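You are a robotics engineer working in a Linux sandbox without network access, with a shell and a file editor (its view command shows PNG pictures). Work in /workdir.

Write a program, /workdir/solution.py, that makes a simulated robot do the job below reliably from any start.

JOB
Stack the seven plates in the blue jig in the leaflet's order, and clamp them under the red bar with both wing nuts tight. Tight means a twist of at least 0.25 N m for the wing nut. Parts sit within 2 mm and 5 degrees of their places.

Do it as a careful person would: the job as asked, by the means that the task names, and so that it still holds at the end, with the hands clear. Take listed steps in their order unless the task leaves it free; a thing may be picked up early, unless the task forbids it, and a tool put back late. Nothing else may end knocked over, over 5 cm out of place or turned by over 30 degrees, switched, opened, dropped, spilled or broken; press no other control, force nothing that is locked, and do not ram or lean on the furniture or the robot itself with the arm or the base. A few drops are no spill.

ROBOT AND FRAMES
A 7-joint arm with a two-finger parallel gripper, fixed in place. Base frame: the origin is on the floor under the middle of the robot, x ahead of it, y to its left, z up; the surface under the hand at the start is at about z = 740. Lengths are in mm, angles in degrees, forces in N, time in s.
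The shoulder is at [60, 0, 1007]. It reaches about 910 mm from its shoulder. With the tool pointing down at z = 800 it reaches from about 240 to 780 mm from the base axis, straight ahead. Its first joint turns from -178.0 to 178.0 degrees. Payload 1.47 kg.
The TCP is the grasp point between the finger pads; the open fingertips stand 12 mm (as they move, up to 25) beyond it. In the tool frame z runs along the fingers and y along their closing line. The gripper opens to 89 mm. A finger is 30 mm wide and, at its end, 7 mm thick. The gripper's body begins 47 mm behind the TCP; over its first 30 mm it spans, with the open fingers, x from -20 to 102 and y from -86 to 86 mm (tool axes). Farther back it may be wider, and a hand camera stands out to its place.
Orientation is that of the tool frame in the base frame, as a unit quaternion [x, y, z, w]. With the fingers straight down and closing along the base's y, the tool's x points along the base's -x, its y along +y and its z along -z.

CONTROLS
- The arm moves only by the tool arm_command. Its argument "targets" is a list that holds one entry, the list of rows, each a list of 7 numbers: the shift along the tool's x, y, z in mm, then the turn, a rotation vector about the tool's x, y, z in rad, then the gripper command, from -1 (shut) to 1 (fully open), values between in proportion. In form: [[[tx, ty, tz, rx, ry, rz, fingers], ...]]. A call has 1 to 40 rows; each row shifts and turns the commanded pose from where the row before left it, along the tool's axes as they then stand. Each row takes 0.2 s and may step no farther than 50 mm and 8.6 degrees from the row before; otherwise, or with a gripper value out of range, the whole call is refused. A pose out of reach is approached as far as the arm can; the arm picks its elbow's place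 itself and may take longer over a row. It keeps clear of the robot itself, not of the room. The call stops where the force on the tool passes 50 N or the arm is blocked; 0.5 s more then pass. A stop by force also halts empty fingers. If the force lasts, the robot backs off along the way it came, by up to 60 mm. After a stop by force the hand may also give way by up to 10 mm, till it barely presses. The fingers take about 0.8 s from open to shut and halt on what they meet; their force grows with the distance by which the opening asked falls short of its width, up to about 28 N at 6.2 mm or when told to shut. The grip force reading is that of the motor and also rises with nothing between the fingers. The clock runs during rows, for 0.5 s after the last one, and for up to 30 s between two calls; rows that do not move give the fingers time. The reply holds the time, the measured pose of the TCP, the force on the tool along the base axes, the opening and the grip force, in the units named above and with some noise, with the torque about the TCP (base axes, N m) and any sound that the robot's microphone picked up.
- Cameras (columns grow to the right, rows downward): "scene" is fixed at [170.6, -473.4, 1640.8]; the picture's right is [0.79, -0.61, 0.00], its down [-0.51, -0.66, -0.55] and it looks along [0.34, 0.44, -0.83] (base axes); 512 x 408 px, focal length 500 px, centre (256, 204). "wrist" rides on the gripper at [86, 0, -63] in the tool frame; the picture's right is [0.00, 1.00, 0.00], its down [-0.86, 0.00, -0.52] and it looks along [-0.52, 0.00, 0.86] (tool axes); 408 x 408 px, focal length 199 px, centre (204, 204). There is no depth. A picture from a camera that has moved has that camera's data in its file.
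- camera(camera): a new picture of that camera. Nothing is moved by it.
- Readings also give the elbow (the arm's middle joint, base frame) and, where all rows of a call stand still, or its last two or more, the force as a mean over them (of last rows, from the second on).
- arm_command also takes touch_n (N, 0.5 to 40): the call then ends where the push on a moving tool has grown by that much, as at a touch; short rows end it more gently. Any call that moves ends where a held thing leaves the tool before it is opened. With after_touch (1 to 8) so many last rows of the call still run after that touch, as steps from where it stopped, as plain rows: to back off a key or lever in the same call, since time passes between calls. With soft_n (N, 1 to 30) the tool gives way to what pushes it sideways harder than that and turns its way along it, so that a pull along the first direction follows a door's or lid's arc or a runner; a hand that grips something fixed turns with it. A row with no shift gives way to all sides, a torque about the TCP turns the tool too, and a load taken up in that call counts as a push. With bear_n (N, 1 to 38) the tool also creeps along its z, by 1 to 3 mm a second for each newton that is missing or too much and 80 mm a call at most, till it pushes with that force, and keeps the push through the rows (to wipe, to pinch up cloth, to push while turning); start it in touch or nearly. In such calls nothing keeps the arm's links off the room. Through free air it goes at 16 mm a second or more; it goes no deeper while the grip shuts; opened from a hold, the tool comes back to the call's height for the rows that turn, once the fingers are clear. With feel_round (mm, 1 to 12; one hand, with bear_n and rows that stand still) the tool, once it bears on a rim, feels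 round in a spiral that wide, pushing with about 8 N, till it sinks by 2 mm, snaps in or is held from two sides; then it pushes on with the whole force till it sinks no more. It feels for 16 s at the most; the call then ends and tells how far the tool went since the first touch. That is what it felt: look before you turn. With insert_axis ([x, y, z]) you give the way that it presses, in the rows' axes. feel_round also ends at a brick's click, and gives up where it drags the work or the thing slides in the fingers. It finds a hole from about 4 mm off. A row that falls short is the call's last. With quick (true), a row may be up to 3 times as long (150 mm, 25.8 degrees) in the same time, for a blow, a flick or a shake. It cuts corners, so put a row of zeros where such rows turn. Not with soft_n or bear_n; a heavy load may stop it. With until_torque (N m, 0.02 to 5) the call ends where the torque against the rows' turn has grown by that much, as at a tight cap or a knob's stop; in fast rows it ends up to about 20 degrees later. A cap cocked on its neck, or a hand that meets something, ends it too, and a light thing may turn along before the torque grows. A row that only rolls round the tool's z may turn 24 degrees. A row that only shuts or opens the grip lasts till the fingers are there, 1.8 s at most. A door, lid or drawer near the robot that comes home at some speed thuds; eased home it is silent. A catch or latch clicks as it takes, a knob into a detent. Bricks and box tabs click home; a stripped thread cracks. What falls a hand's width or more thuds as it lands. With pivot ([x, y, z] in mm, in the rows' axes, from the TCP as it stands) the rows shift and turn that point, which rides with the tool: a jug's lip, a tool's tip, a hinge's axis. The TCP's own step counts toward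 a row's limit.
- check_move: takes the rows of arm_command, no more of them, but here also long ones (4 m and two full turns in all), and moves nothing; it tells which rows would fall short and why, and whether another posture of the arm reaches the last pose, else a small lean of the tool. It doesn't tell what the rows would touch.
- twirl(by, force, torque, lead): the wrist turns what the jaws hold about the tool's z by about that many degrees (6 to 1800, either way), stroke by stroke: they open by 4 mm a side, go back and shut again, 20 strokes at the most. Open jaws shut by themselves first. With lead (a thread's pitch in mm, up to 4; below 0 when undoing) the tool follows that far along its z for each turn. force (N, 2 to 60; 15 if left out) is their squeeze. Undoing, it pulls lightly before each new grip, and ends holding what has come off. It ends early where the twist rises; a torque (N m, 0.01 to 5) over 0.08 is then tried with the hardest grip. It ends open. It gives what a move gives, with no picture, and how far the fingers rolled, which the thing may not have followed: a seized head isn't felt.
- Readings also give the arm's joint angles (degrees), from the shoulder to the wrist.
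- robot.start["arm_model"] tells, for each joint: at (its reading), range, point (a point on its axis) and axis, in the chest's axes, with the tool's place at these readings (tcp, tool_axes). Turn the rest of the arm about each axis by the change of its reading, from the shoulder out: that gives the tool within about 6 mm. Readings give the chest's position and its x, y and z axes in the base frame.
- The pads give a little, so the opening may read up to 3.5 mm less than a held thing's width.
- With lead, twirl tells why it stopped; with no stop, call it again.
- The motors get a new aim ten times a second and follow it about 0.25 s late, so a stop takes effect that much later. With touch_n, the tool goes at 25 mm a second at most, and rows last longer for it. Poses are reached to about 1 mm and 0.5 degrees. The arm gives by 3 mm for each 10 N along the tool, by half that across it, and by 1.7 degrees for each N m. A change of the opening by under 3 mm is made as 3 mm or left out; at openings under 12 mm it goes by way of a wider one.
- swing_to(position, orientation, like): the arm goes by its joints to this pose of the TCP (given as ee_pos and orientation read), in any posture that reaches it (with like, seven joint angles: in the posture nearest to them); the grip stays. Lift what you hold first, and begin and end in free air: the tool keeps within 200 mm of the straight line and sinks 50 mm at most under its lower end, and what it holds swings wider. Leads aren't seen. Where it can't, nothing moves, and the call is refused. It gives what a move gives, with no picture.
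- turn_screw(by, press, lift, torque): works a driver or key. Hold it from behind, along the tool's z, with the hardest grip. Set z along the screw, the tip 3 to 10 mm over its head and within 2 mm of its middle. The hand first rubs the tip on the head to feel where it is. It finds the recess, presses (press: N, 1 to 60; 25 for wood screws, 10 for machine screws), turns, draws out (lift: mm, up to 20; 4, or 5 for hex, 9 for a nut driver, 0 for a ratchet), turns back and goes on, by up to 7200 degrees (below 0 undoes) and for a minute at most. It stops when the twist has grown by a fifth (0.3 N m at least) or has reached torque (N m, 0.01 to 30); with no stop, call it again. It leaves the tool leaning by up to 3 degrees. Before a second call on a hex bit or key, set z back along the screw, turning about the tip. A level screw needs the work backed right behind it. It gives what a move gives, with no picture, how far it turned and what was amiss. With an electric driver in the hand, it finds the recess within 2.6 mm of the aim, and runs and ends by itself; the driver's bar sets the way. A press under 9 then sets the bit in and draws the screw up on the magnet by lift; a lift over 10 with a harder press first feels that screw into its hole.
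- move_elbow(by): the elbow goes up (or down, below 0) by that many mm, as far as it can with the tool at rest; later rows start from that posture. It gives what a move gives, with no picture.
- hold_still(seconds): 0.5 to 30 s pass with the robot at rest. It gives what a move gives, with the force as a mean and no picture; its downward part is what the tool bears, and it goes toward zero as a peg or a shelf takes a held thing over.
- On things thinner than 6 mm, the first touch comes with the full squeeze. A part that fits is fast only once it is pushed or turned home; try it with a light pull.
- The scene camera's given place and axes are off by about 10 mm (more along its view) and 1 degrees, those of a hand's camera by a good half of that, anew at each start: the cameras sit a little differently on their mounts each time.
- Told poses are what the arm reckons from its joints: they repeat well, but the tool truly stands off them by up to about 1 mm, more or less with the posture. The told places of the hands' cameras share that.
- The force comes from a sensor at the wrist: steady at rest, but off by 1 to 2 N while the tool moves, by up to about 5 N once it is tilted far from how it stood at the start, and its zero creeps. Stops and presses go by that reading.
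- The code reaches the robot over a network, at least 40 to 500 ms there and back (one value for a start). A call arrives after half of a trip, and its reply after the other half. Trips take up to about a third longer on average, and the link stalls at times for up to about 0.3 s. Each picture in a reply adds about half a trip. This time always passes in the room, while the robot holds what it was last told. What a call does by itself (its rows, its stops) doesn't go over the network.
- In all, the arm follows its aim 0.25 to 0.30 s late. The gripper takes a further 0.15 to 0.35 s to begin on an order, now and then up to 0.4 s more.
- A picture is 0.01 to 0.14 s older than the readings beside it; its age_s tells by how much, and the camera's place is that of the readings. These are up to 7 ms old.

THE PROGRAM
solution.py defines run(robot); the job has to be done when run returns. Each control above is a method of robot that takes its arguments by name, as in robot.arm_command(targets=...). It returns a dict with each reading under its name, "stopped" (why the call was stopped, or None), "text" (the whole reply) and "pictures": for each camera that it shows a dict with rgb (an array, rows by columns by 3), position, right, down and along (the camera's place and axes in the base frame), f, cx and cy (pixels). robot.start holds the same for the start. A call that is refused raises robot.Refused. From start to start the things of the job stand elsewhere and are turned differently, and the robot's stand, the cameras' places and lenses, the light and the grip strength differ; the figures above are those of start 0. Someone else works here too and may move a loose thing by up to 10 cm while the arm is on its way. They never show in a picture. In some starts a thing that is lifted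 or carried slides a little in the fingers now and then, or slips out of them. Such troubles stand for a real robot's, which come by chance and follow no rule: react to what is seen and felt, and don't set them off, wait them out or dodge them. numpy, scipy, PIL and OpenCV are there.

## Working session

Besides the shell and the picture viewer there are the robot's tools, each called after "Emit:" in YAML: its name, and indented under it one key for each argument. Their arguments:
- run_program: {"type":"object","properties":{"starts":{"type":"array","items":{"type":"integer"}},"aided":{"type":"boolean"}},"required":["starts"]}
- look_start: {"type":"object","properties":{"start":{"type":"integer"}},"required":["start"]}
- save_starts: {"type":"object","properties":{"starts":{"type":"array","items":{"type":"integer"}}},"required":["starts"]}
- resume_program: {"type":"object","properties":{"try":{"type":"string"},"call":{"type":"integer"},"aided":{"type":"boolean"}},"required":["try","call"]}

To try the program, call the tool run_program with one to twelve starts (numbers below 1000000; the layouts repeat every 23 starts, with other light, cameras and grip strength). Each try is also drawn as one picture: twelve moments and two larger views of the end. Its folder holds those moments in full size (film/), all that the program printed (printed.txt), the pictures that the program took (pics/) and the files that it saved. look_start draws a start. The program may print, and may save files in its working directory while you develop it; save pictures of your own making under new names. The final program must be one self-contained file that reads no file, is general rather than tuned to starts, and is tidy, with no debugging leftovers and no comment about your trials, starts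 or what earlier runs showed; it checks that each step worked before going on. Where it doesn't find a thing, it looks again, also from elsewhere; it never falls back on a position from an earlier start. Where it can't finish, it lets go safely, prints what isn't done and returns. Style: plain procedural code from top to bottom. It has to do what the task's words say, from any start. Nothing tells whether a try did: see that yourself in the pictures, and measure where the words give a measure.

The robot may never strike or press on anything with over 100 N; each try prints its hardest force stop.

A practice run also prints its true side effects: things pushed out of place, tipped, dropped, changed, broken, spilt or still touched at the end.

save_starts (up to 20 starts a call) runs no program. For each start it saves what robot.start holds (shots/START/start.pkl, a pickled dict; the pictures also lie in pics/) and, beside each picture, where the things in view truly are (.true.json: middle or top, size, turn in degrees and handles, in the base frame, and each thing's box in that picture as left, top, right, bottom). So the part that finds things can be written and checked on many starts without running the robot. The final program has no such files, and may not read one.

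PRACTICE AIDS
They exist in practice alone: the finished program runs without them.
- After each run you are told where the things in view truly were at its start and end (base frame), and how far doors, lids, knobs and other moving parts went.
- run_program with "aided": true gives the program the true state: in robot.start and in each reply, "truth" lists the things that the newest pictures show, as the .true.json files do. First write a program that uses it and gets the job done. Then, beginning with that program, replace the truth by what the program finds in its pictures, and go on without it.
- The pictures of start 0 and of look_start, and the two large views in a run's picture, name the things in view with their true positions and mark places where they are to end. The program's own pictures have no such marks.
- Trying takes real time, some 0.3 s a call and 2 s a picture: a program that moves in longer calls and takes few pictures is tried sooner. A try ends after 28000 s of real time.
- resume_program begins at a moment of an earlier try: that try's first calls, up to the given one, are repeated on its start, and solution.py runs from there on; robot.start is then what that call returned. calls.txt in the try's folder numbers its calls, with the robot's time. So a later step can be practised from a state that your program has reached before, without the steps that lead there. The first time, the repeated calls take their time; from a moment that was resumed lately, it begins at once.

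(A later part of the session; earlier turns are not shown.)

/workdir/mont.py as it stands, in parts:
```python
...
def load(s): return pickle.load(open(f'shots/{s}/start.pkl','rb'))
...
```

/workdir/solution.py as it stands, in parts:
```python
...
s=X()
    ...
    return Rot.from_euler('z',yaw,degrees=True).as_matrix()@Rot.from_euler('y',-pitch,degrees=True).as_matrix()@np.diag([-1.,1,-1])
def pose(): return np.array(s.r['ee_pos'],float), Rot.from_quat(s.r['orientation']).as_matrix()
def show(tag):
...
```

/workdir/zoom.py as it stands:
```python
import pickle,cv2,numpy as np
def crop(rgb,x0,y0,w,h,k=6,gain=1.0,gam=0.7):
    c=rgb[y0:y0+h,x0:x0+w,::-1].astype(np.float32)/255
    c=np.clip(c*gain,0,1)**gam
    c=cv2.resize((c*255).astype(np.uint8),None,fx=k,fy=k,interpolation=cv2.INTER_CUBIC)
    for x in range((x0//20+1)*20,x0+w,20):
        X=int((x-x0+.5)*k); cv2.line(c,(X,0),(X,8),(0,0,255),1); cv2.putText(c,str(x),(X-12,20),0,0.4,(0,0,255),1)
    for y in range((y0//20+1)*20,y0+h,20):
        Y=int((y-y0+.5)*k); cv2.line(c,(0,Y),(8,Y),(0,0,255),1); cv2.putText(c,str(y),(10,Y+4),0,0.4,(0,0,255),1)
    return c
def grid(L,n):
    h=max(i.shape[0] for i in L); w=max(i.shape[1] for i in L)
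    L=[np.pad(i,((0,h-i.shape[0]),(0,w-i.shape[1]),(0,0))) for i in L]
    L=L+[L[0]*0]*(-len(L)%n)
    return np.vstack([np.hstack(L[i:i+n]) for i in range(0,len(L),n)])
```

View /workdir/v/a.png

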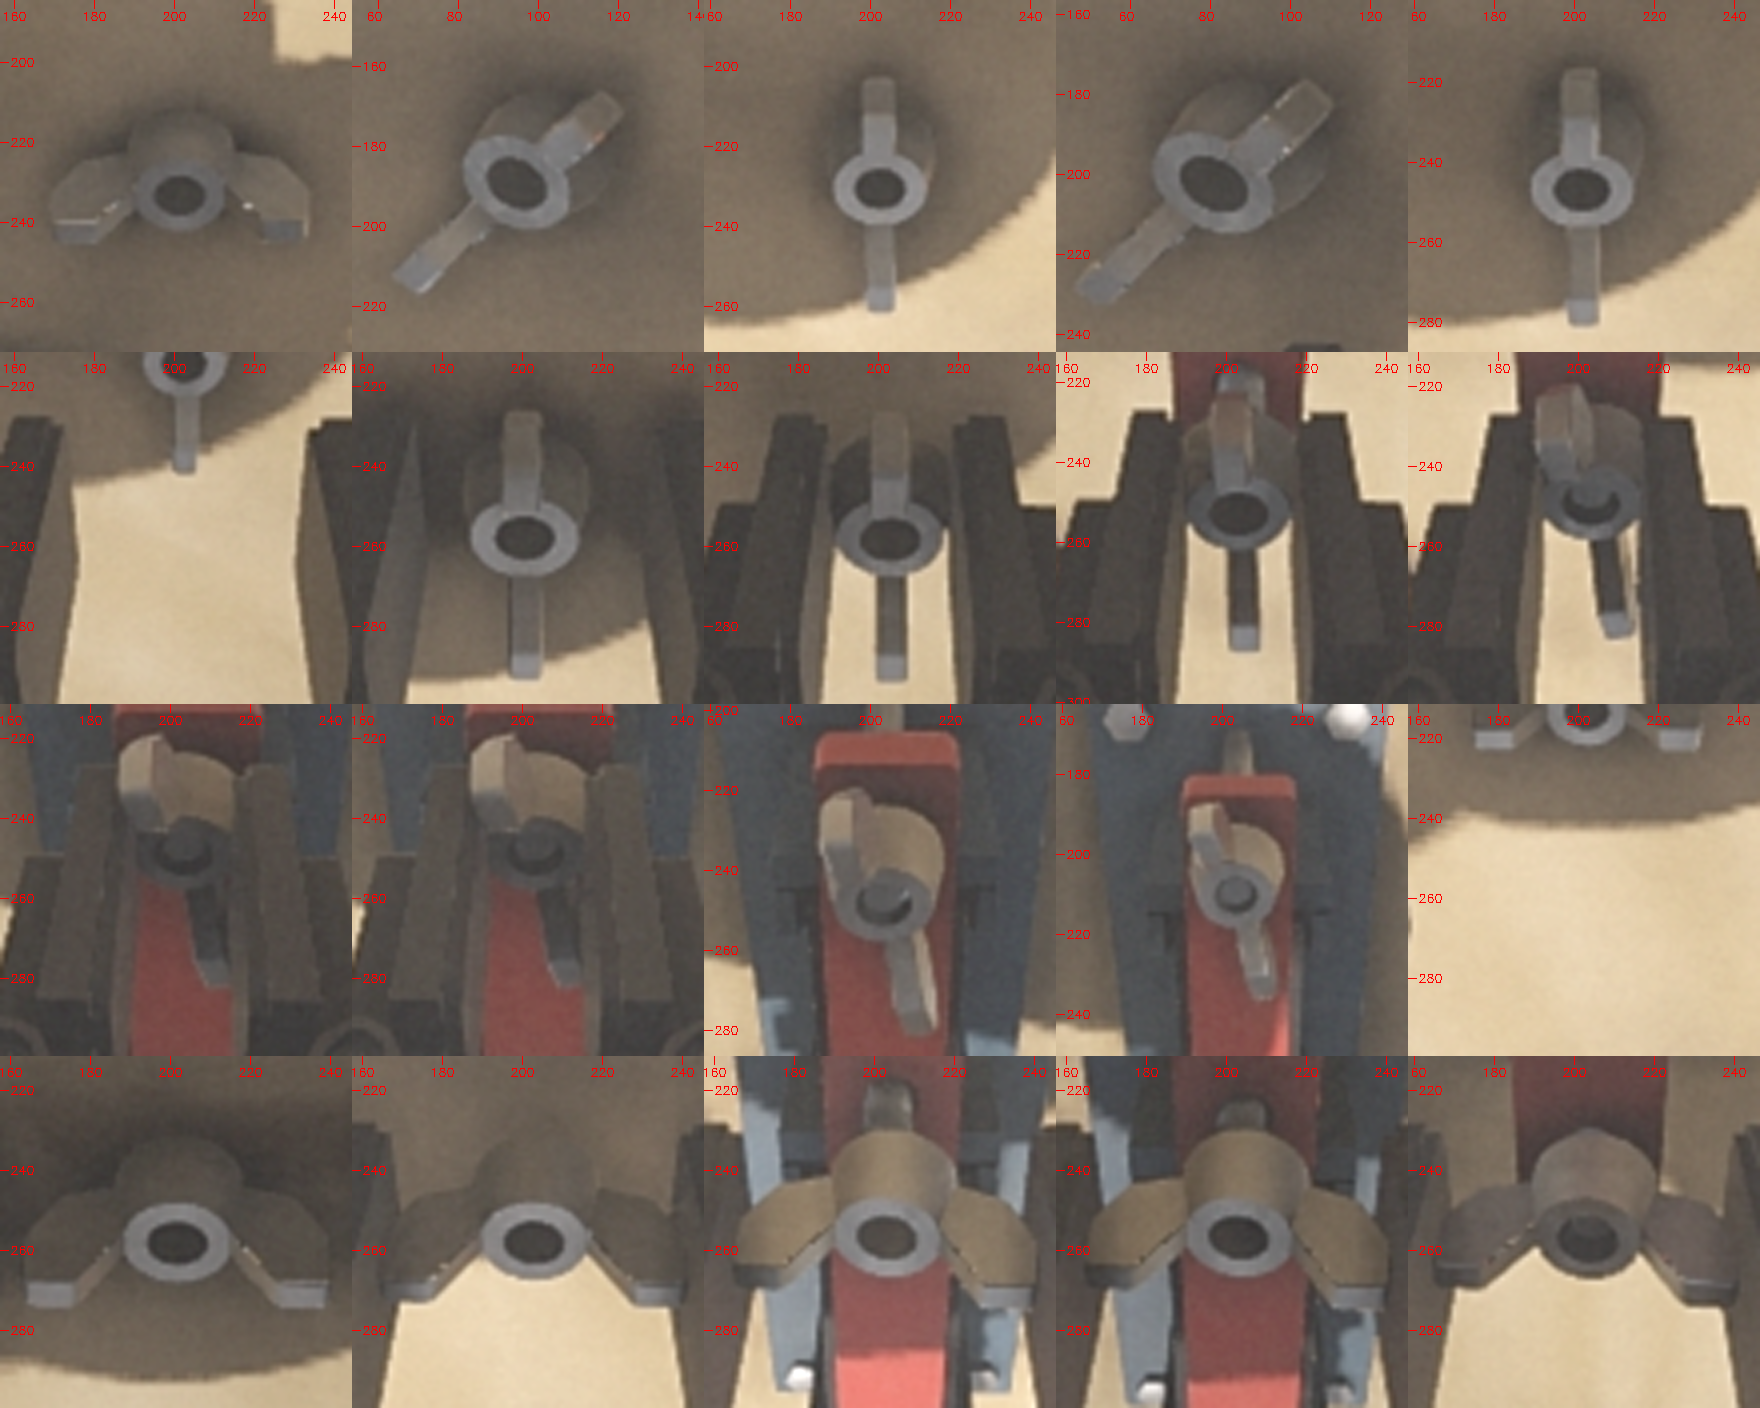

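```bash
mkdir -p /workdir/src && cd /workdir && cat > src/a_geo.py <<'E'
"""Stack seven plates in the jig, lay the red bar on them and tighten both wing nuts.

Lengths are in mm and angles in degrees. A pose is a 4 x 4 matrix in the base frame. The frame
of a part lies in the middle of its underside, with x along its length.
"""
from itertools import product
from types import SimpleNamespace

import cv2
import numpy as np
from scipy.spatial import ConvexHull
from scipy.spatial.transform import Rotation

TABLE = 740.0
SHOULDER = np.array([60.0, 0.0, 1007.0])
REST_HEIGHT = 14.0
ANVIL_HEIGHT = 24.0
WALL_HEIGHT = 64.4
STUD_HEIGHT = 92.7
STUD_OFFSET = 76.0
LEAFLET_ORDER = ["black", "copper", "bright", "blued", "bright", "copper", "black"]

now = SimpleNamespace()


# ---------------------------------------------------------------- geometry

def frame(place=(0, 0, 0), yaw=0.0, pitch=0.0, roll=0.0):
    pose = np.eye(4)
    pose[:3, :3] = Rotation.from_euler("ZYX", [yaw, pitch, roll], degrees=True).as_matrix()
    pose[:3, 3] = place
    return pose


def nudge(change):
    """The pose that a shift (mm) and a rotation vector (rad) stand for."""
    pose = np.eye(4)
    pose[:3, :3] = Rotation.from_rotvec(change[3:]).as_matrix()
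    pose[:3, 3] = change[:3]
    return pose


def carry(pose, points):
    return np.asarray(points) @ pose[:3, :3].T + pose[:3, 3]


def yaw_of(pose):
    return np.degrees(np.arctan2(-pose[0, 1], pose[1, 1]))


def tilt_of(pose):
    return np.degrees(np.arccos(min(1.0, abs(pose[2, 2]))))


def apart(one, other):
    return np.linalg.norm(one[:2, 3] - other[:2, 3])


def wrap(angle, period):
    return (angle + period / 2) % period - period / 2


def box(xs, ys, zs):
    return np.array(list(product(xs, ys, zs)), float)


def ring(x, radius, z):
    angle = np.linspace(0, 2 * np.pi, 24, endpoint=False)
    return np.c_[x + radius * np.cos(angle), radius * np.sin(angle), np.full(24, z)]


def model(solids, holes=(), step=2.0):
    """Points along the edges of convex solids and round holes, with the faces that meet there."""
    faces, rows = [], []
    for corners in solids:
        hull = ConvexHull(corners)
        normal = hull.equations[:, :3]
        faces.append(np.unique(hull.equations.round(5), axis=0))
        for i, k in product(range(len(normal)), range(3)):
            j = hull.neighbors[i, k]
            if j > i and normal[i] @ normal[j] < 0.9999:
                a, b = corners[np.delete(hull.simplices[i], k)]
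                length = np.linalg.norm(b - a)
                count = max(1, round(length / step))
                rows += [[a + (b - a) * (n + 0.5) / count, (b - a) / length, normal[i], normal[j]]
                         for n in range(count)]
    for hole in holes:
        for point in ring(*hole):
            out = (point - [hole[0], 0, hole[2]]) / hole[1]
            rows.append([point, [-out[1], out[0], 0], [0, 0, 1], -out])
    point, along, face_a, face_b = np.array(rows).transpose(1, 0, 2)
    return SimpleNamespace(faces=faces, corners=np.vstack(solids), point=point, along=along,
                           face_a=face_a, face_b=face_b)


def jig_model():
    solids = [box((-97.9, 97.9), (-42, 42), (0, 13.5)),
              box((-50, 50), (-13, 13), (12, ANVIL_HEIGHT))]
    for end in (1, -1):
        solids.append(np.r_[box((end * 50.4, end * 59.9), (-22.2, 22.2), (12, 58)),
                            box((end * 52.3, end * 59.9), (-22.2, 22.2), [WALL_HEIGHT])])
        solids.append(np.r_[ring(end * STUD_OFFSET, 3.8, 12),
                            ring(end * STUD_OFFSET, 3.8, STUD_HEIGHT - 2),
                            ring(end * STUD_OFFSET, 3.0, STUD_HEIGHT)])
        for side in (1, -1):
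            solids.append(np.r_[
                box((end * 39.3, end * 59.9), (side * 16.4, side * 22.2), (12, 58)),
                box((end * 39.3, end * 59.9), (side * 18.3, side * 22.2), [WALL_HEIGHT])])
    return model(solids, step=3.0)


def nut_model(a=9.5,b=7.5,c=13,d=4.1,w=2.5,prof=[(7, 2.5), (17,8), (21, 14), (21, 21), (14, 21), (7, 12)]):
    wings = [np.array([(end * x, y, z) for x, z in prof for y in (-w, w)]) for end in (1, -1)]
    return model([np.r_[ring(0, a, 0), ring(0, b, c)], *wings], [(0, d, c)], step=1.2)


def slab_model(length, width, height, holes=()):
    return model([box((-length / 2, length / 2), (-width / 2, width / 2), (0, height))], holes)


def kind(name, length, width, height, weight, colour, shape=None):
    return SimpleNamespace(name=name, length=length, width=width, height=height, weight=weight,
                           colour=colour, shape=shape or slab_model(length, width, height))


JIG = jig_model()
KINDS = {
    "black": kind("black plate", 100, 32, 9, 2.3, "grey"),
    "bright": kind("bright plate", 100, 32, 5, 1.25, "grey"),
    "copper": kind("copper plate", 100, 32, 4, 1.1, "copper"),
    "blued": kind("blued plate", 100, 32, 6, 1.55, "blue"),
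    "bar": kind("red bar", 180, 24, 10, 3.3, "red",
                slab_model(180, 24, 10, [(STUD_OFFSET, 4.6, 10), (-STUD_OFFSET, 4.6, 10)])),
    "nut": kind("wing nut", 42, 19, 21, 0.35, "grey", nut_model()),
}


def tip_of(opening):
    """How far the fingertips stand beyond the TCP."""
    return np.interp(opening, [0, 20, 32, 49, 67, 89], [24.7, 25.5, 25.3, 23.4, 20.0, 12.7])


def finger(opening, side):
    """Corners round one finger and its links, in the tool frame."""
    inner, tip = opening / 2, tip_of(opening)
    return np.r_[box((-11, 11), (inner, inner + 7), [tip]),
                 box((-16, 16), (inner, inner + 13), [tip - 20]),
                 box((-18, 18), (inner, inner + 40), [-47])] * [1, side, 1]

E
cat > src/b_edge.py <<'E'

# ---------------------------------------------------------------- fitting models to pictures

def digest(picture, tool, opening):
    """A wrist picture with its edge maps and the mask of what the hand leaves free."""
    rgb = picture["rgb"].astype(np.float32)
    eye = np.eye(4)
    eye[:3] = np.c_[picture["right"], picture["down"], picture["along"], picture["position"]]
    view = SimpleNamespace(rgb=rgb, eye=eye, tool=tool, f=picture["f"],
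                           centre=np.array([picture["cx"], picture["cy"]]) - 0.5)
    grey = rgb.mean(2)
    view.bands = np.dstack([grey, rgb[..., 0] - rgb[..., 1], rgb[..., 2] - rgb[..., 1]])
    smooth = cv2.GaussianBlur(view.bands, (0, 0), 0.7)
    gx, gy = (cv2.Sobel(smooth, -1, *way, scale=0.125) for way in ((1, 0), (0, 1)))
    xx, xy, yy = (gx * gx).sum(2), (gx * gy).sum(2), (gy * gy).sum(2)
    view.faint = 1.5 * np.sqrt(np.median(xx + yy)) + 0.008 * cv2.blur(grey, (7, 7))
    view.grain = np.dstack([xx - yy, 2 * xy]) / (xx + yy + view.faint ** 2)[..., None]
    view.free = np.zeros(grey.shape, np.uint8)
    view.free[2:int(0.9 * len(grey)), 2:-2] = 1
    for side in (1, -1):
        outline = project(view, carry(tool, finger(opening + 1, side)))
        cv2.fillConvexPoly(view.free, cv2.convexHull(outline.round().astype(np.int32)), 0)
    return view


def in_camera(view, points):
    eye = view.eye @ now.mount
    return (points - eye[:3, 3]) @ eye[:3, :3]


def project(view, points):
    local = in_camera(view, points)
    return local[..., :2] / np.maximum(local[..., 2:], 1) * view.f + view.centre


def sample(image, pixels, how=cv2.INTER_LINEAR):
    """Values of an image at an N x M array of pixel places."""
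    return cv2.remap(image, pixels.astype(np.float32), None, how)


def outline_of(shape, pose, view):
    """The edge points that a view shows: their model places, pixels and normals in the picture."""
    eye = carry(np.linalg.inv(pose), (view.eye @ now.mount)[:3, 3])
    facing_a = ((eye - shape.point) * shape.face_a).sum(1) > 0
    facing_b = ((eye - shape.point) * shape.face_b).sum(1) > 0
    sharp = (shape.face_a * shape.face_b).sum(1) < 0.85
    shown = (facing_a != facing_b) | (facing_a & sharp)
    point, along = shape.point[shown], shape.along[shown]
    pixel = project(view, carry(pose, point))
    shown = sample(view.free, pixel[None], cv2.INTER_NEAREST)[0] > 0
    for planes in shape.faces:
        start = planes[:, :3] @ eye + planes[:, 3] + 0.1
        fall = (eye - point) @ planes[:, :3].T + 1e-9
        enter = np.where(fall > 0, start / fall, 0).max(1)
        leave = np.where(fall < 0, start / fall, 1).min(1)
        shown &= enter >= np.minimum(leave, 1)
    way = (project(view, carry(pose, point + along)) - pixel)[shown]
    normal = way[:, ::-1] * [-1, 1] / (np.linalg.norm(way, axis=1, keepdims=True) + 1e-9)
    return point[shown], pixel[shown], normal


def agreement(grain, pixels, normal):
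    """From -1 to 1: how well the picture's edges at N x M pixels run the way of N normals."""
    twice = np.c_[normal[:, 0] ** 2 - normal[:, 1] ** 2, 2 * normal[:, 0] * normal[:, 1]]
    return (sample(grain, pixels) * twice[:, None]).sum(2)


def support(shape, pose, view):
    """How much of the model's outline the picture bears out, from 0 to 1."""
    point, pixel, normal = outline_of(shape, pose, view)
    return agreement(view.grain, pixel[:, None], normal).mean() if len(point) > 20 else 0.0


def scan(shape, poses, view, span, step=1.0):
    """Tries each pose at all shifts up to span along its own axes, and returns the best."""
    steps = [np.arange(-round(s / step), round(s / step) + 1) * step for s in span]
    shifts = np.stack(np.meshgrid(*steps), -1).reshape(-1, 3)
    best, top = poses[0], -1.0
    for pose in poses:
        point, pixel, normal = outline_of(shape, pose, view)
        if len(point) > 20:
            some = slice(None, None, 1 + len(point) // 200)
            moved = carry(pose, point[some])[:, None] + shifts @ pose[:3, :3].T
            score = agreement(view.grain, project(view, moved), normal[some]).mean(0)
            if score.max() > top:
                best, top = pose @ frame(shifts[score.argmax()]), score.max()
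    return best


def nearest_edges(view, pixel, normal, reach):
    """For each outline point, the distance to a strong edge near it and that edge's weight."""
    steps = np.arange(-reach - 1, reach + 1.01, 0.5)
    line = pixel[:, None] + steps[:, None] * normal[:, None]
    aside = (normal[:, ::-1] * [-1, 1])[:, None]
    profile = sum(sample(view.bands, line + k * aside, cv2.INTER_CUBIC) for k in (-1, 0, 1)) / 3
    slope = np.linalg.norm(profile[:, 2:] - profile[:, :-2], axis=2)
    left, middle, right, steps = slope[:, :-2], slope[:, 1:-1], slope[:, 2:], steps[2:-2]
    strength = middle ** 2 / (middle ** 2 + 4 * sample(view.faint, pixel[:, None]) ** 2)
    strength *= (middle >= left) & (middle >= right)
    pick = np.arange(len(pixel)), (strength * np.exp(-(steps / reach) ** 2)).argmax(1)
    part = 0.25 * (left - right) / np.minimum(left - 2 * middle + right, -1e-6)
    return steps[pick[1]] + part[pick].clip(-0.25, 0.25), strength[pick]


def fit(shape, pose, views, leeway, mount_leeway=(1e-4,) * 6, reaches=(3, 3, 2, 2, 2, 1.5)):
    """Draws a pose, and if asked the camera's mount, onto the edges in the views.

    A leeway tells how far the guess may be off: three shifts and three turns, in its own axes.
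    """
    prior = 1 / (np.r_[leeway, mount_leeway] * np.tile([1, 1, 1, *np.radians([1, 1, 1])], 2)) ** 2
    guess, mount, change = pose, now.mount, np.zeros(12)
    for reach in reaches:
        rows, gaps, weights = [np.zeros((0, 12))], [[]], [[]]
        for view in views:
            point, pixel, normal = outline_of(shape, pose, view)
            if len(point) > 20:
                gap, weight = nearest_edges(view, pixel, normal, reach)
                local = in_camera(view, carry(pose, point))
                depth = local[:, 2:]
                pull = np.c_[normal, -(normal * local[:, :2] / depth).sum(1)] * view.f / depth
                own = pull @ (view.eye @ now.mount)[:3, :3].T @ pose[:3, :3]
                rows.append(np.c_[own, np.cross(point, own), -pull, np.cross(pull, local)])
                gaps.append(gap)
                weights.append(weight)
        rows, gaps, weights = np.vstack(rows), np.hstack(gaps), np.hstack(weights)
        step = np.zeros(12)
        for _ in range(4):
            trust = weights / (1 + ((gaps - rows @ step) / (0.3 * reach)) ** 2)
            step = np.linalg.solve((rows.T * trust) @ rows + np.diag(prior),
                                   (rows.T * trust) @ gaps - prior * change)
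        change += step
        pose = guess @ nudge(change[:6])
        now.mount = mount @ nudge(change[6:])
    return pose

E
cat > mk.sh <<'E'
#!/bin/bash
cd /workdir; cat src/[a-y]_*.py > prog.py
if [ "$1" = final ]; then cp prog.py solution.py; elif [ -n "$1" ]; then cat prog.py src/zdebug.py > solution.py; fi
E
chmod +x mk.sh; ./mk.sh
cat > tl.py <<'E'
import pickle, numpy as np, cv2
from prog import *
import prog
from zoom import grid
def tool_of(r):
    T=np.eye(4); T[:3,:3]=Rotation.from_quat(r['orientation']).as_matrix(); T[:3,3]=r['ee_pos']; return T
def V(s): 
    v=digest(s[2],tool_of(s[1]),s[1]['opening']); v.tag=s[0]; v.opening=s[1]['opening']; return v
M0=nudge(np.r_[2.25,3.21,-.2,np.radians([.27,-.88,.09])])
def vec(T): return np.r_[T[:3,3],Rotation.from_matrix(T[:3,:3]).as_euler('ZYX',degrees=True)].round(2)
def draw(v,items,size=352,pad=8,gam=.75):
    px=[outline_of(s,p,v)[1] for s,p in items]; A=np.vstack(px) if px and len(np.vstack(px)) else np.array([[0,0],[407,407]])
    c=(A.min(0)+A.max(0))/2; h=np.ptp(A,axis=0).max()/2+pad; k=size/2/h
    M=np.array([[k,0,size/2-k*c[0]],[0,k,size/2-k*c[1]]])
    im=cv2.warpAffine(((v.rgb[:,:,::-1]/255)**gam*255).astype(np.uint8),M,(size,size),flags=cv2.INTER_CUBIC)
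    for P in px:
        for q in P@M[:,:2].T+M[:,2]: cv2.circle(im,tuple((q*16).astype(int)),14,(0,255,0),-1,cv2.LINE_AA,4)
    return im
def label(im,t): cv2.putText(im,str(t),(3,14),0,.45,(0,255,255),1); return im
np.set_printoptions(suppress=True,linewidth=170,precision=2)
E
cat > t1.py <<'E'
from tl import *
import time
now.mount=M0
S=pickle.load(open('runs/005_start0/shots.pkl','rb'))
ims=[]
for i in (22,25,26,27):
    v=V(S[i]); im=v.rgb[:,:,::-1].astype(np.uint8).copy(); e=cv2.morphologyEx(v.free,cv2.MORPH_GRADIENT,np.ones((2,2)))>0; im[e]=(0,255,0); ims.append(im[180:])
cv2.imwrite('v/a.png',grid(ims,4))
now.mount=np.eye(4); t=time.time()
vs=[V(s) for s in S[1:14]]
J=fit(JIG,frame([604,11,740],90),vs,[10,10,1,.3,.3,5],[5,5,5,1,1,1],(8,8,6,6,4,4,3,2,2,2,1.5,1.5))
print(vec(J),now.mount[:3,3],np.degrees(Rotation.from_matrix(now.mount[:3,:3]).as_rotvec()),time.time()-t)
print(np.array([support(JIG,J,v) for v in vs]))
E
python t1.py
```

```text
[604.44  10.83 739.99  89.87   0.06   0.02] [ 2.29  3.29 -0.22] [ 0.31 -0.91  0.21] 0.7849738597869873
[0.62 0.62 0.61 0.58 0.61 0.64 0.62 0.61 0.62 0.61 0.64 0.67 0.61]
```

View /workdir/v/a.png

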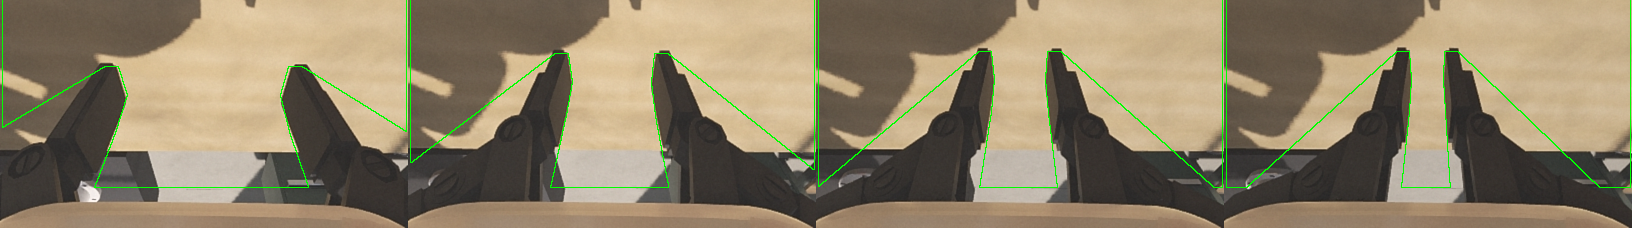

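```bash
cd /workdir && python - <<'E'
import re
s=open('src/a_geo.py').read()
s=s.replace("box((-11, 11), (inner, inner + 7), [tip])","box((-13, 13), (inner, inner + 7), [tip])")
open('src/a_geo.py','w').write(s)
E
./mk.sh; cat > t2.py <<'E'
from tl import *
now.mount=nudge(np.r_[2.29,3.29,-.22,np.radians([.31,-.91,.21])])
S=pickle.load(open('runs/005_start0/shots.pkl','rb')); S7=pickle.load(open('runs/007_start0/shots.pkl','rb')); S9=pickle.load(open('runs/009_start0/shots.pkl','rb'))
N=KINDS['nut'].shape
items=[]
vs=[V(s) for s in S[14:19]+[S7[0],S7[1],S7[9],S7[10]]]
for v in vs:
    for c in ([459,-39,740],[461,-108,740]):
        if np.linalg.norm(v.eye[:3,3]-c)<185 and len(outline_of(N,frame(c),v)[0])>100:
            P=scan(N,[frame(c,y) for y in range(0,180,8)],v,(4,4,0))
            if support(N,P,v)>.3: items.append([v,P,[3,3,.2,.2,.2,8]])
for i in (2+9,3+9): 
    v=V(S7[i]); P=v.tool@frame([0,0,27],90,0,180); items.append([v,scan(N,[P],v,(1,3,3)),[1,3,3,3,1,3]])
for s in S9[:28:4]:
    v=V(s); c=[604.5,86.8 if v.tool[1,3]>10 else -65.2,820]
    items.append([v,scan(N,[frame(c,y) for y in range(0,180,8)],v,(1,1,6)),[1,1,5,.5,.5,8]])
def mk(x): return nut_model(*x[:5],[(7,x[5]),(x[6],x[7]),(x[8],x[9]),(x[8],x[10]),(x[11],x[10]),(7,x[12])])
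x=np.array([9.5,7.5,13,4.1,2.5,2.5,17,8,21,14,21,14,12.])
def score(x):
    N=mk(x); return np.mean([support(N,P,v) for v,P,l in items])
for it in range(5):
    N=mk(x)
    for I in items:
        P=I[1]
        if I[2][2]<1: P=frame([*P[:2,3],740],yaw_of(P))
        I[1]=fit(N,P,[I[0]],I[2],reaches=(2,2,1.5,1.5))
    print(score(x).round(3),x)
    for k in range(len(x)):
        d=np.array([-1,-.5,0,.5,1])*(1 if k in(5,6,7,9,11,12) else .5); sc=[]
        for e in d: y=x.copy(); y[k]+=e; sc.append(score(y))
        a,b,c=np.polyfit(d,sc,2); x[k]+=np.clip(-b/2/a,d[0],d[-1]) if a<0 else d[np.argmax(sc)]
for v,P,l in items: print(v.tag,vec(P),support(N,P,v).round(2))
cv2.imwrite('v/a.png',grid([label(draw(v,[(N,P)],300),v.tag) for v,P,l in items[:18]],6))
E
python t2.py
```

```text
0.595 [ 9.5  7.5 13.   4.1  2.5  2.5 17.   8.  21.  14.  21.  14.  12. ]
0.643 [ 9.66  7.67 13.03  4.53  2.28  1.99 18.    8.03 20.5  14.53 21.17 13.   11.64]
0.647 [ 9.69  7.6  13.    4.41  2.29  2.19 17.79  7.71 20.27 14.38 21.26 12.81 10.89]
0.648 [ 9.67  7.53 12.99  4.39  2.3   2.22 17.53  7.47 20.22 14.24 21.35 12.75 10.73]
0.649 [ 9.66  7.53 13.01  4.38  2.28  2.   17.31  7.22 20.16 14.19 21.34 12.7  10.82]
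nut [ 460.66 -107.26  739.99   27.93   -0.01    0.01] 0.56
nut [459.21 -37.99 740.   154.54   0.01  -0.01] 0.64
nut [ 461.13 -106.95  740.     27.57   -0.02    0.02] 0.63
nut [459.64 -37.92 740.03 154.4   -0.01  -0.03] 0.63
nut [ 461.52 -106.85  739.99   28.01   -0.02    0.01] 0.65
look [459.4  -38.26 739.99 154.75  -0.    -0.03] 0.62
look [ 461.51 -107.3   740.     28.35    0.01   -0.02] 0.58
pre [459.46 -37.81 740.   154.78   0.03  -0.06] 0.62
pre [ 461.3  -106.77  739.97   87.52    0.      0.  ] 0.42
look [458.81 -37.79 739.99 154.3   -0.    -0.01] 0.65
pre [458.92 -37.2  739.96 155.49  -0.    -0.02] 0.67
held [458.94 -40.2  763.34 -25.63  -0.94  -0.33] 0.67
mouth [605.73  87.13 835.49  -2.76  -3.22  -0.33] 0.72
nut [604.58  86.47 820.91  -1.31   0.13  -0.25] 0.77
nut [604.48  86.34 818.47   0.25   0.22  -0.57] 0.75
nut [604.34  86.55 816.09  -0.26   0.21  -0.28] 0.67
nut [604.89 -66.19 818.33 167.84   0.34  -0.  ] 0.74
nut [605.   -65.73 816.11 166.72   0.45  -0.02] 0.68
nut [604.92 -65.52 815.8  166.78   0.61  -0.01] 0.68
nut [604.98 -65.61 815.12 165.09   0.33   0.07] 0.63
```

View /workdir/v/a.png

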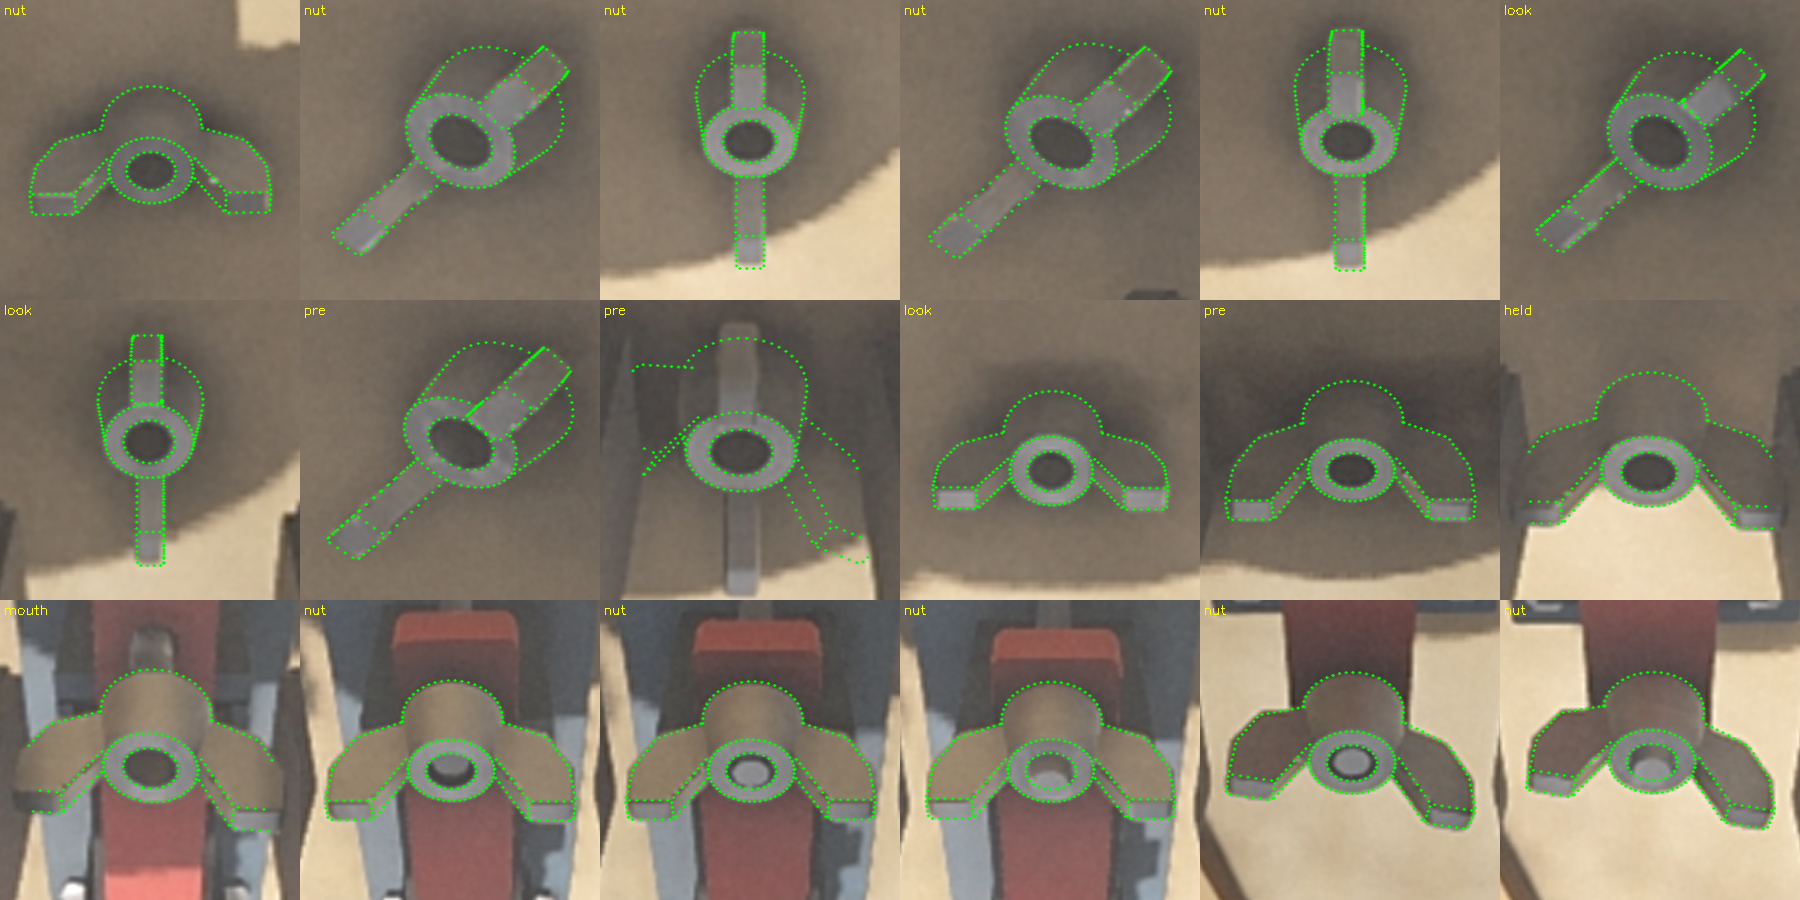

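```bash
cd /workdir && python - <<'E'
s=open('src/a_geo.py').read()
i=s.index('def nut_model'); j=s.index('def slab_model')
s=s[:i]+'''def nut_model():
    profile = [(7, 2), (17.5, 7.4), (20.4, 14.2), (20.4, 21.2), (12.8, 21.2), (7, 11)]
    wings = [np.array([(end * x, y, z) for x, z in profile for y in (-2.3, 2.3)])
             for end in (1, -1)]
    return model([np.r_[ring(0, 9.6, 0), ring(0, 7.5, 13)], *wings], [(0, 4.4, 13)], step=1.2)


'''+s[j:]
open('src/a_geo.py','w').write(s)
s=open('src/b_edge.py').read()
s=s.replace("""normal[some]).mean(0)
""","""normal[some]).mean(0)
            score *= np.sqrt(len(point))
""")
open('src/b_edge.py','w').write(s)
E
./mk.sh; cat > t3.py <<'E'
from tl import *
now.mount=nudge(np.r_[2.29,3.29,-.22,np.radians([.31,-.91,.21])])
S=pickle.load(open('runs/006_start0/shots.pkl','rb'))
order=LEAFLET_ORDER+['bar']; k=-1; ims=[]
for s in S:
    if s[0]=='look': k+=1
    if s[0] not in('held','over','mouth'): continue
    v=V(s); K=KINDS[order[k]]
    P=v.tool@frame([0,0,23 if K.height<9 else 25],0,0,180)
    P=scan(K.shape,[P@frame(pitch=a) for a in (-2,0,2)],v,(4,0,3))
    P=fit(K.shape,P,[v],[3,.5,3,.5,3,.5])
    print(order[k],s[0],vec(np.linalg.inv(v.tool@frame(roll=180))@P),support(K.shape,P,v).round(2),vec(P) if s[0]=='mouth' else '')
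    if s[0]=='over': ims.append(label(draw(v,[(K.shape,P)],700)[:,180:520],order[k]))
cv2.imwrite('v/a.png',grid([ims[i] for i in (0,1,2,3,7)],5))
E
python t3.py
```

```text
black held [ -0.62  -0.14 -25.58  -0.49  -0.05   0.05] 0.6 
black over [ -1.63  -0.1  -26.73  -0.79   0.33   0.04] 0.7 
black mouth [ -1.07  -0.27 -25.94  -0.56   0.11   0.05] 0.46 [604.95   9.93 811.16  89.44   0.11  -0.11]
copper held [ -1.72  -0.28 -21.58  -0.62  -0.27   0.03] 0.82 
copper over [ -1.53   0.02 -22.11  -0.81  -0.1    0.  ] 0.82 
copper mouth [ -1.43  -0.28 -21.02  -0.54  -0.37  -0.03] 0.83 [604.41   8.8  812.98  89.63  -0.45  -0.11]
bright held [ -0.27  -0.21 -22.3   -0.69  -0.06   0.12] 0.8 
bright over [ -0.63   0.06 -22.92  -0.83  -0.05   0.15] 0.86 
bright mouth [ -0.36  -0.38 -22.6   -0.69  -0.32   0.1 ] 0.86 [604.62  10.24 812.5   89.47  -0.31   0.26]
blued held [  0.32  -0.15 -22.87  -0.56   0.11  -0.05] 0.8 
blued over [  0.22  -0.31 -27.24  -0.59   0.4    0.02] 0.75 
blued mouth [  0.63  -0.43 -26.79  -0.58  -0.05  -0.04] 0.69 [605.07  10.99 807.91  89.58   0.03  -0.13]
bright held [ -0.48  -0.1  -22.47  -0.64   0.13   0.02] 0.8 
bright over [ -0.16  -0.16 -22.4   -0.81  -0.03   0.06] 0.84 
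bright mouth [ -0.41  -0.43 -22.52  -0.73  -0.06   0.01] 0.87 [604.93  10.5  812.18  89.44   0.43  -0.  ]
copper held [ -0.2   -0.35 -22.75  -0.45   0.29   0.06] 0.81 
copper over [ -0.26  -0.06 -22.36  -0.71  -0.13  -0.01] 0.84 
copper mouth [ -0.35   0.44 -22.95  -0.71  -0.07   0.06] 0.86 [603.89  10.65 811.75  89.13  -0.07   0.22]
black held [  0.2   -0.1  -25.43  -0.51   0.55   0.05] 0.62 
black over [  0.1    0.01 -25.74  -0.6    0.67   0.08] 0.72 
black mouth [ -0.35  -0.34 -25.68  -0.55   0.69   0.05] 0.4 [604.67  10.09 810.82  89.61   0.61  -0.03]
bar held [  1.11  -0.32 -24.41  -0.65   0.38   0.03] 0.85 
bar over [  2.1   -0.49 -24.59  -0.28  -1.62   0.08] 0.68 
bar mouth [  0.99   0.01 -27.38  -0.7    0.33   0.01] 0.87 [604.84  11.74 838.33  89.3   -0.    -0.31]
```

View /workdir/v/a.png

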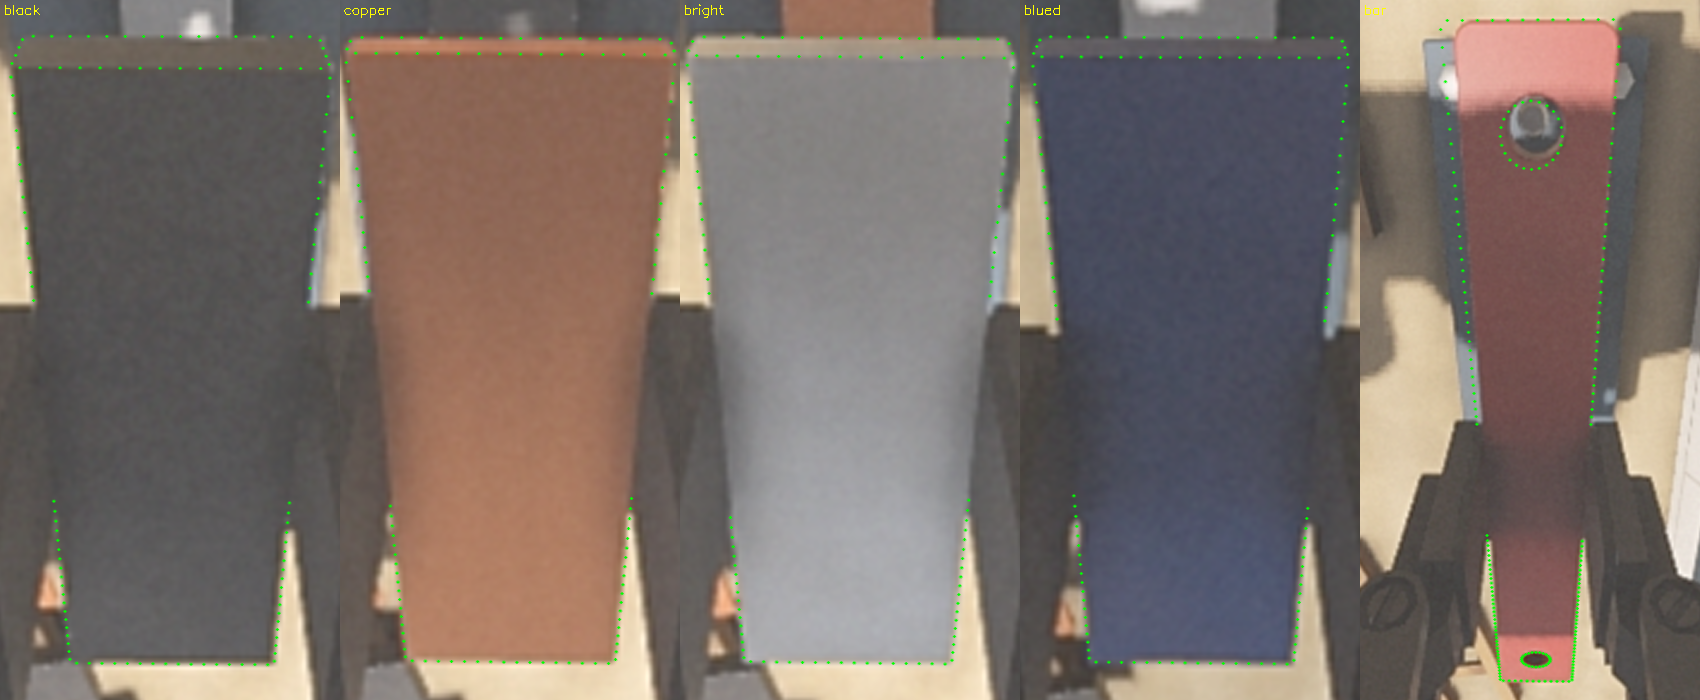

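```bash
cd /workdir && cat > t4.py <<'E'
from tl import *
import sys
now.mount=np.eye(4)
XS,YS=np.arange(300,960,2.),np.arange(-620,560,2.)
def chroma(v):
    rgb=cv2.GaussianBlur(v.rgb,(0,0),.6)
    dark=0.6*np.percentile(rgb.mean(2),2)
    L=np.log(np.maximum(rgb-dark,8))
    return np.dstack([L[...,0]-L[...,1],L[...,2]-L[...,1],L.mean(2)])
def ortho(v,z):
    g=np.stack(np.meshgrid(XS,YS,[z],indexing='ij'),-1)[:,:,0]
    px=project(v,g); return sample(chroma(v),px),sample(v.free,px,cv2.INTER_NEAREST)>0
D={}
ims=[]
for s in range(23,31):
    S,T,P=pickle.load(open(f'runs/010_start{s}/shots.pkl','rb'))
    vs=[V(x) for x in S]; O=[ortho(v,758) for v in vs]
    tab=np.median(np.vstack([c[30:250,80:500][m[30:250,80:500]] for c,m in O]),0)
    print(s,tab)
    for (c,m),v in zip(O,vs):
        for t in T:
            if 'leaf' in t['name']: continue
            if 'rest' in t['name']: continue
            g=np.mgrid[-35:36:5,-5:6:5].reshape(2,-1).T; R=frame(t['centre'],t['yaw'])
            if 'nut' in t['name']: continue
            q=carry(R,np.c_[g,0*g[:,0]]); i=((q[:,:2]-[XS[0],YS[0]])/2).round().astype(int)
            if m[i[:,0],i[:,1]].all(): D.setdefault(t['name'],[]).append(np.median(c[i[:,0],i[:,1]],0)-tab)
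    if s in (23,25,29,30):
        W=sum(m for c,m in O)+1e-3
        F=sum((c-tab)*m[...,None] for c,m in O)/W[...,None]
        im=np.dstack([128+F[...,1]*220,128+0*F[...,0]+F[...,2]*40,128+F[...,0]*220]).clip(0,255).astype(np.uint8)[::-1,::-1]
        ims.append(cv2.resize(im,None,fx=1.5,fy=1.5))
for k,v in D.items():
    print(k,len(v),*np.percentile(v,[0,10,50,90,100],axis=0).T.round(2))
cv2.imwrite('v/a.png',grid(ims,2))
E
python t4.py
```

```text
23 [ 0.17 -0.33  4.91]
24 [ 0.08 -0.31  4.99]
25 [ 0.08 -0.22  5.11]
26 [ 0.11 -0.28  4.96]
27 [ 0.13 -0.26  4.87]
28 [ 0.13 -0.3   4.87]
29 [ 0.12 -0.21  5.04]
30 [ 0.08 -0.22  4.99]
thick black plate 42 [-0.16 -0.12 -0.09 -0.06 -0.04] [0.21 0.23 0.27 0.33 0.35] [-1.63 -1.47 -0.86 -0.51 -0.22]
bright plate 41 [-0.16 -0.14 -0.11 -0.1  -0.06] [0.2  0.22 0.27 0.31 0.32] [-0.38 -0.3   0.09  0.3   0.43]
copper plate 40 [-0.11 -0.05  0.36  0.49  0.54] [-0.36 -0.32 -0.22  0.09  0.22] [-1.05 -0.74 -0.21  0.26  0.4 ]
blued plate 17 [-0.4  -0.39 -0.34 -0.28 -0.24] [0.56 0.63 0.77 0.85 0.86] [-1.28 -1.1  -0.32  0.    0.03]
clamp bar 12 [0.31 0.37 0.53 0.67 0.73] [0.12 0.16 0.19 0.21 0.21] [-1.58 -0.55 -0.2  -0.02  0.01]
```

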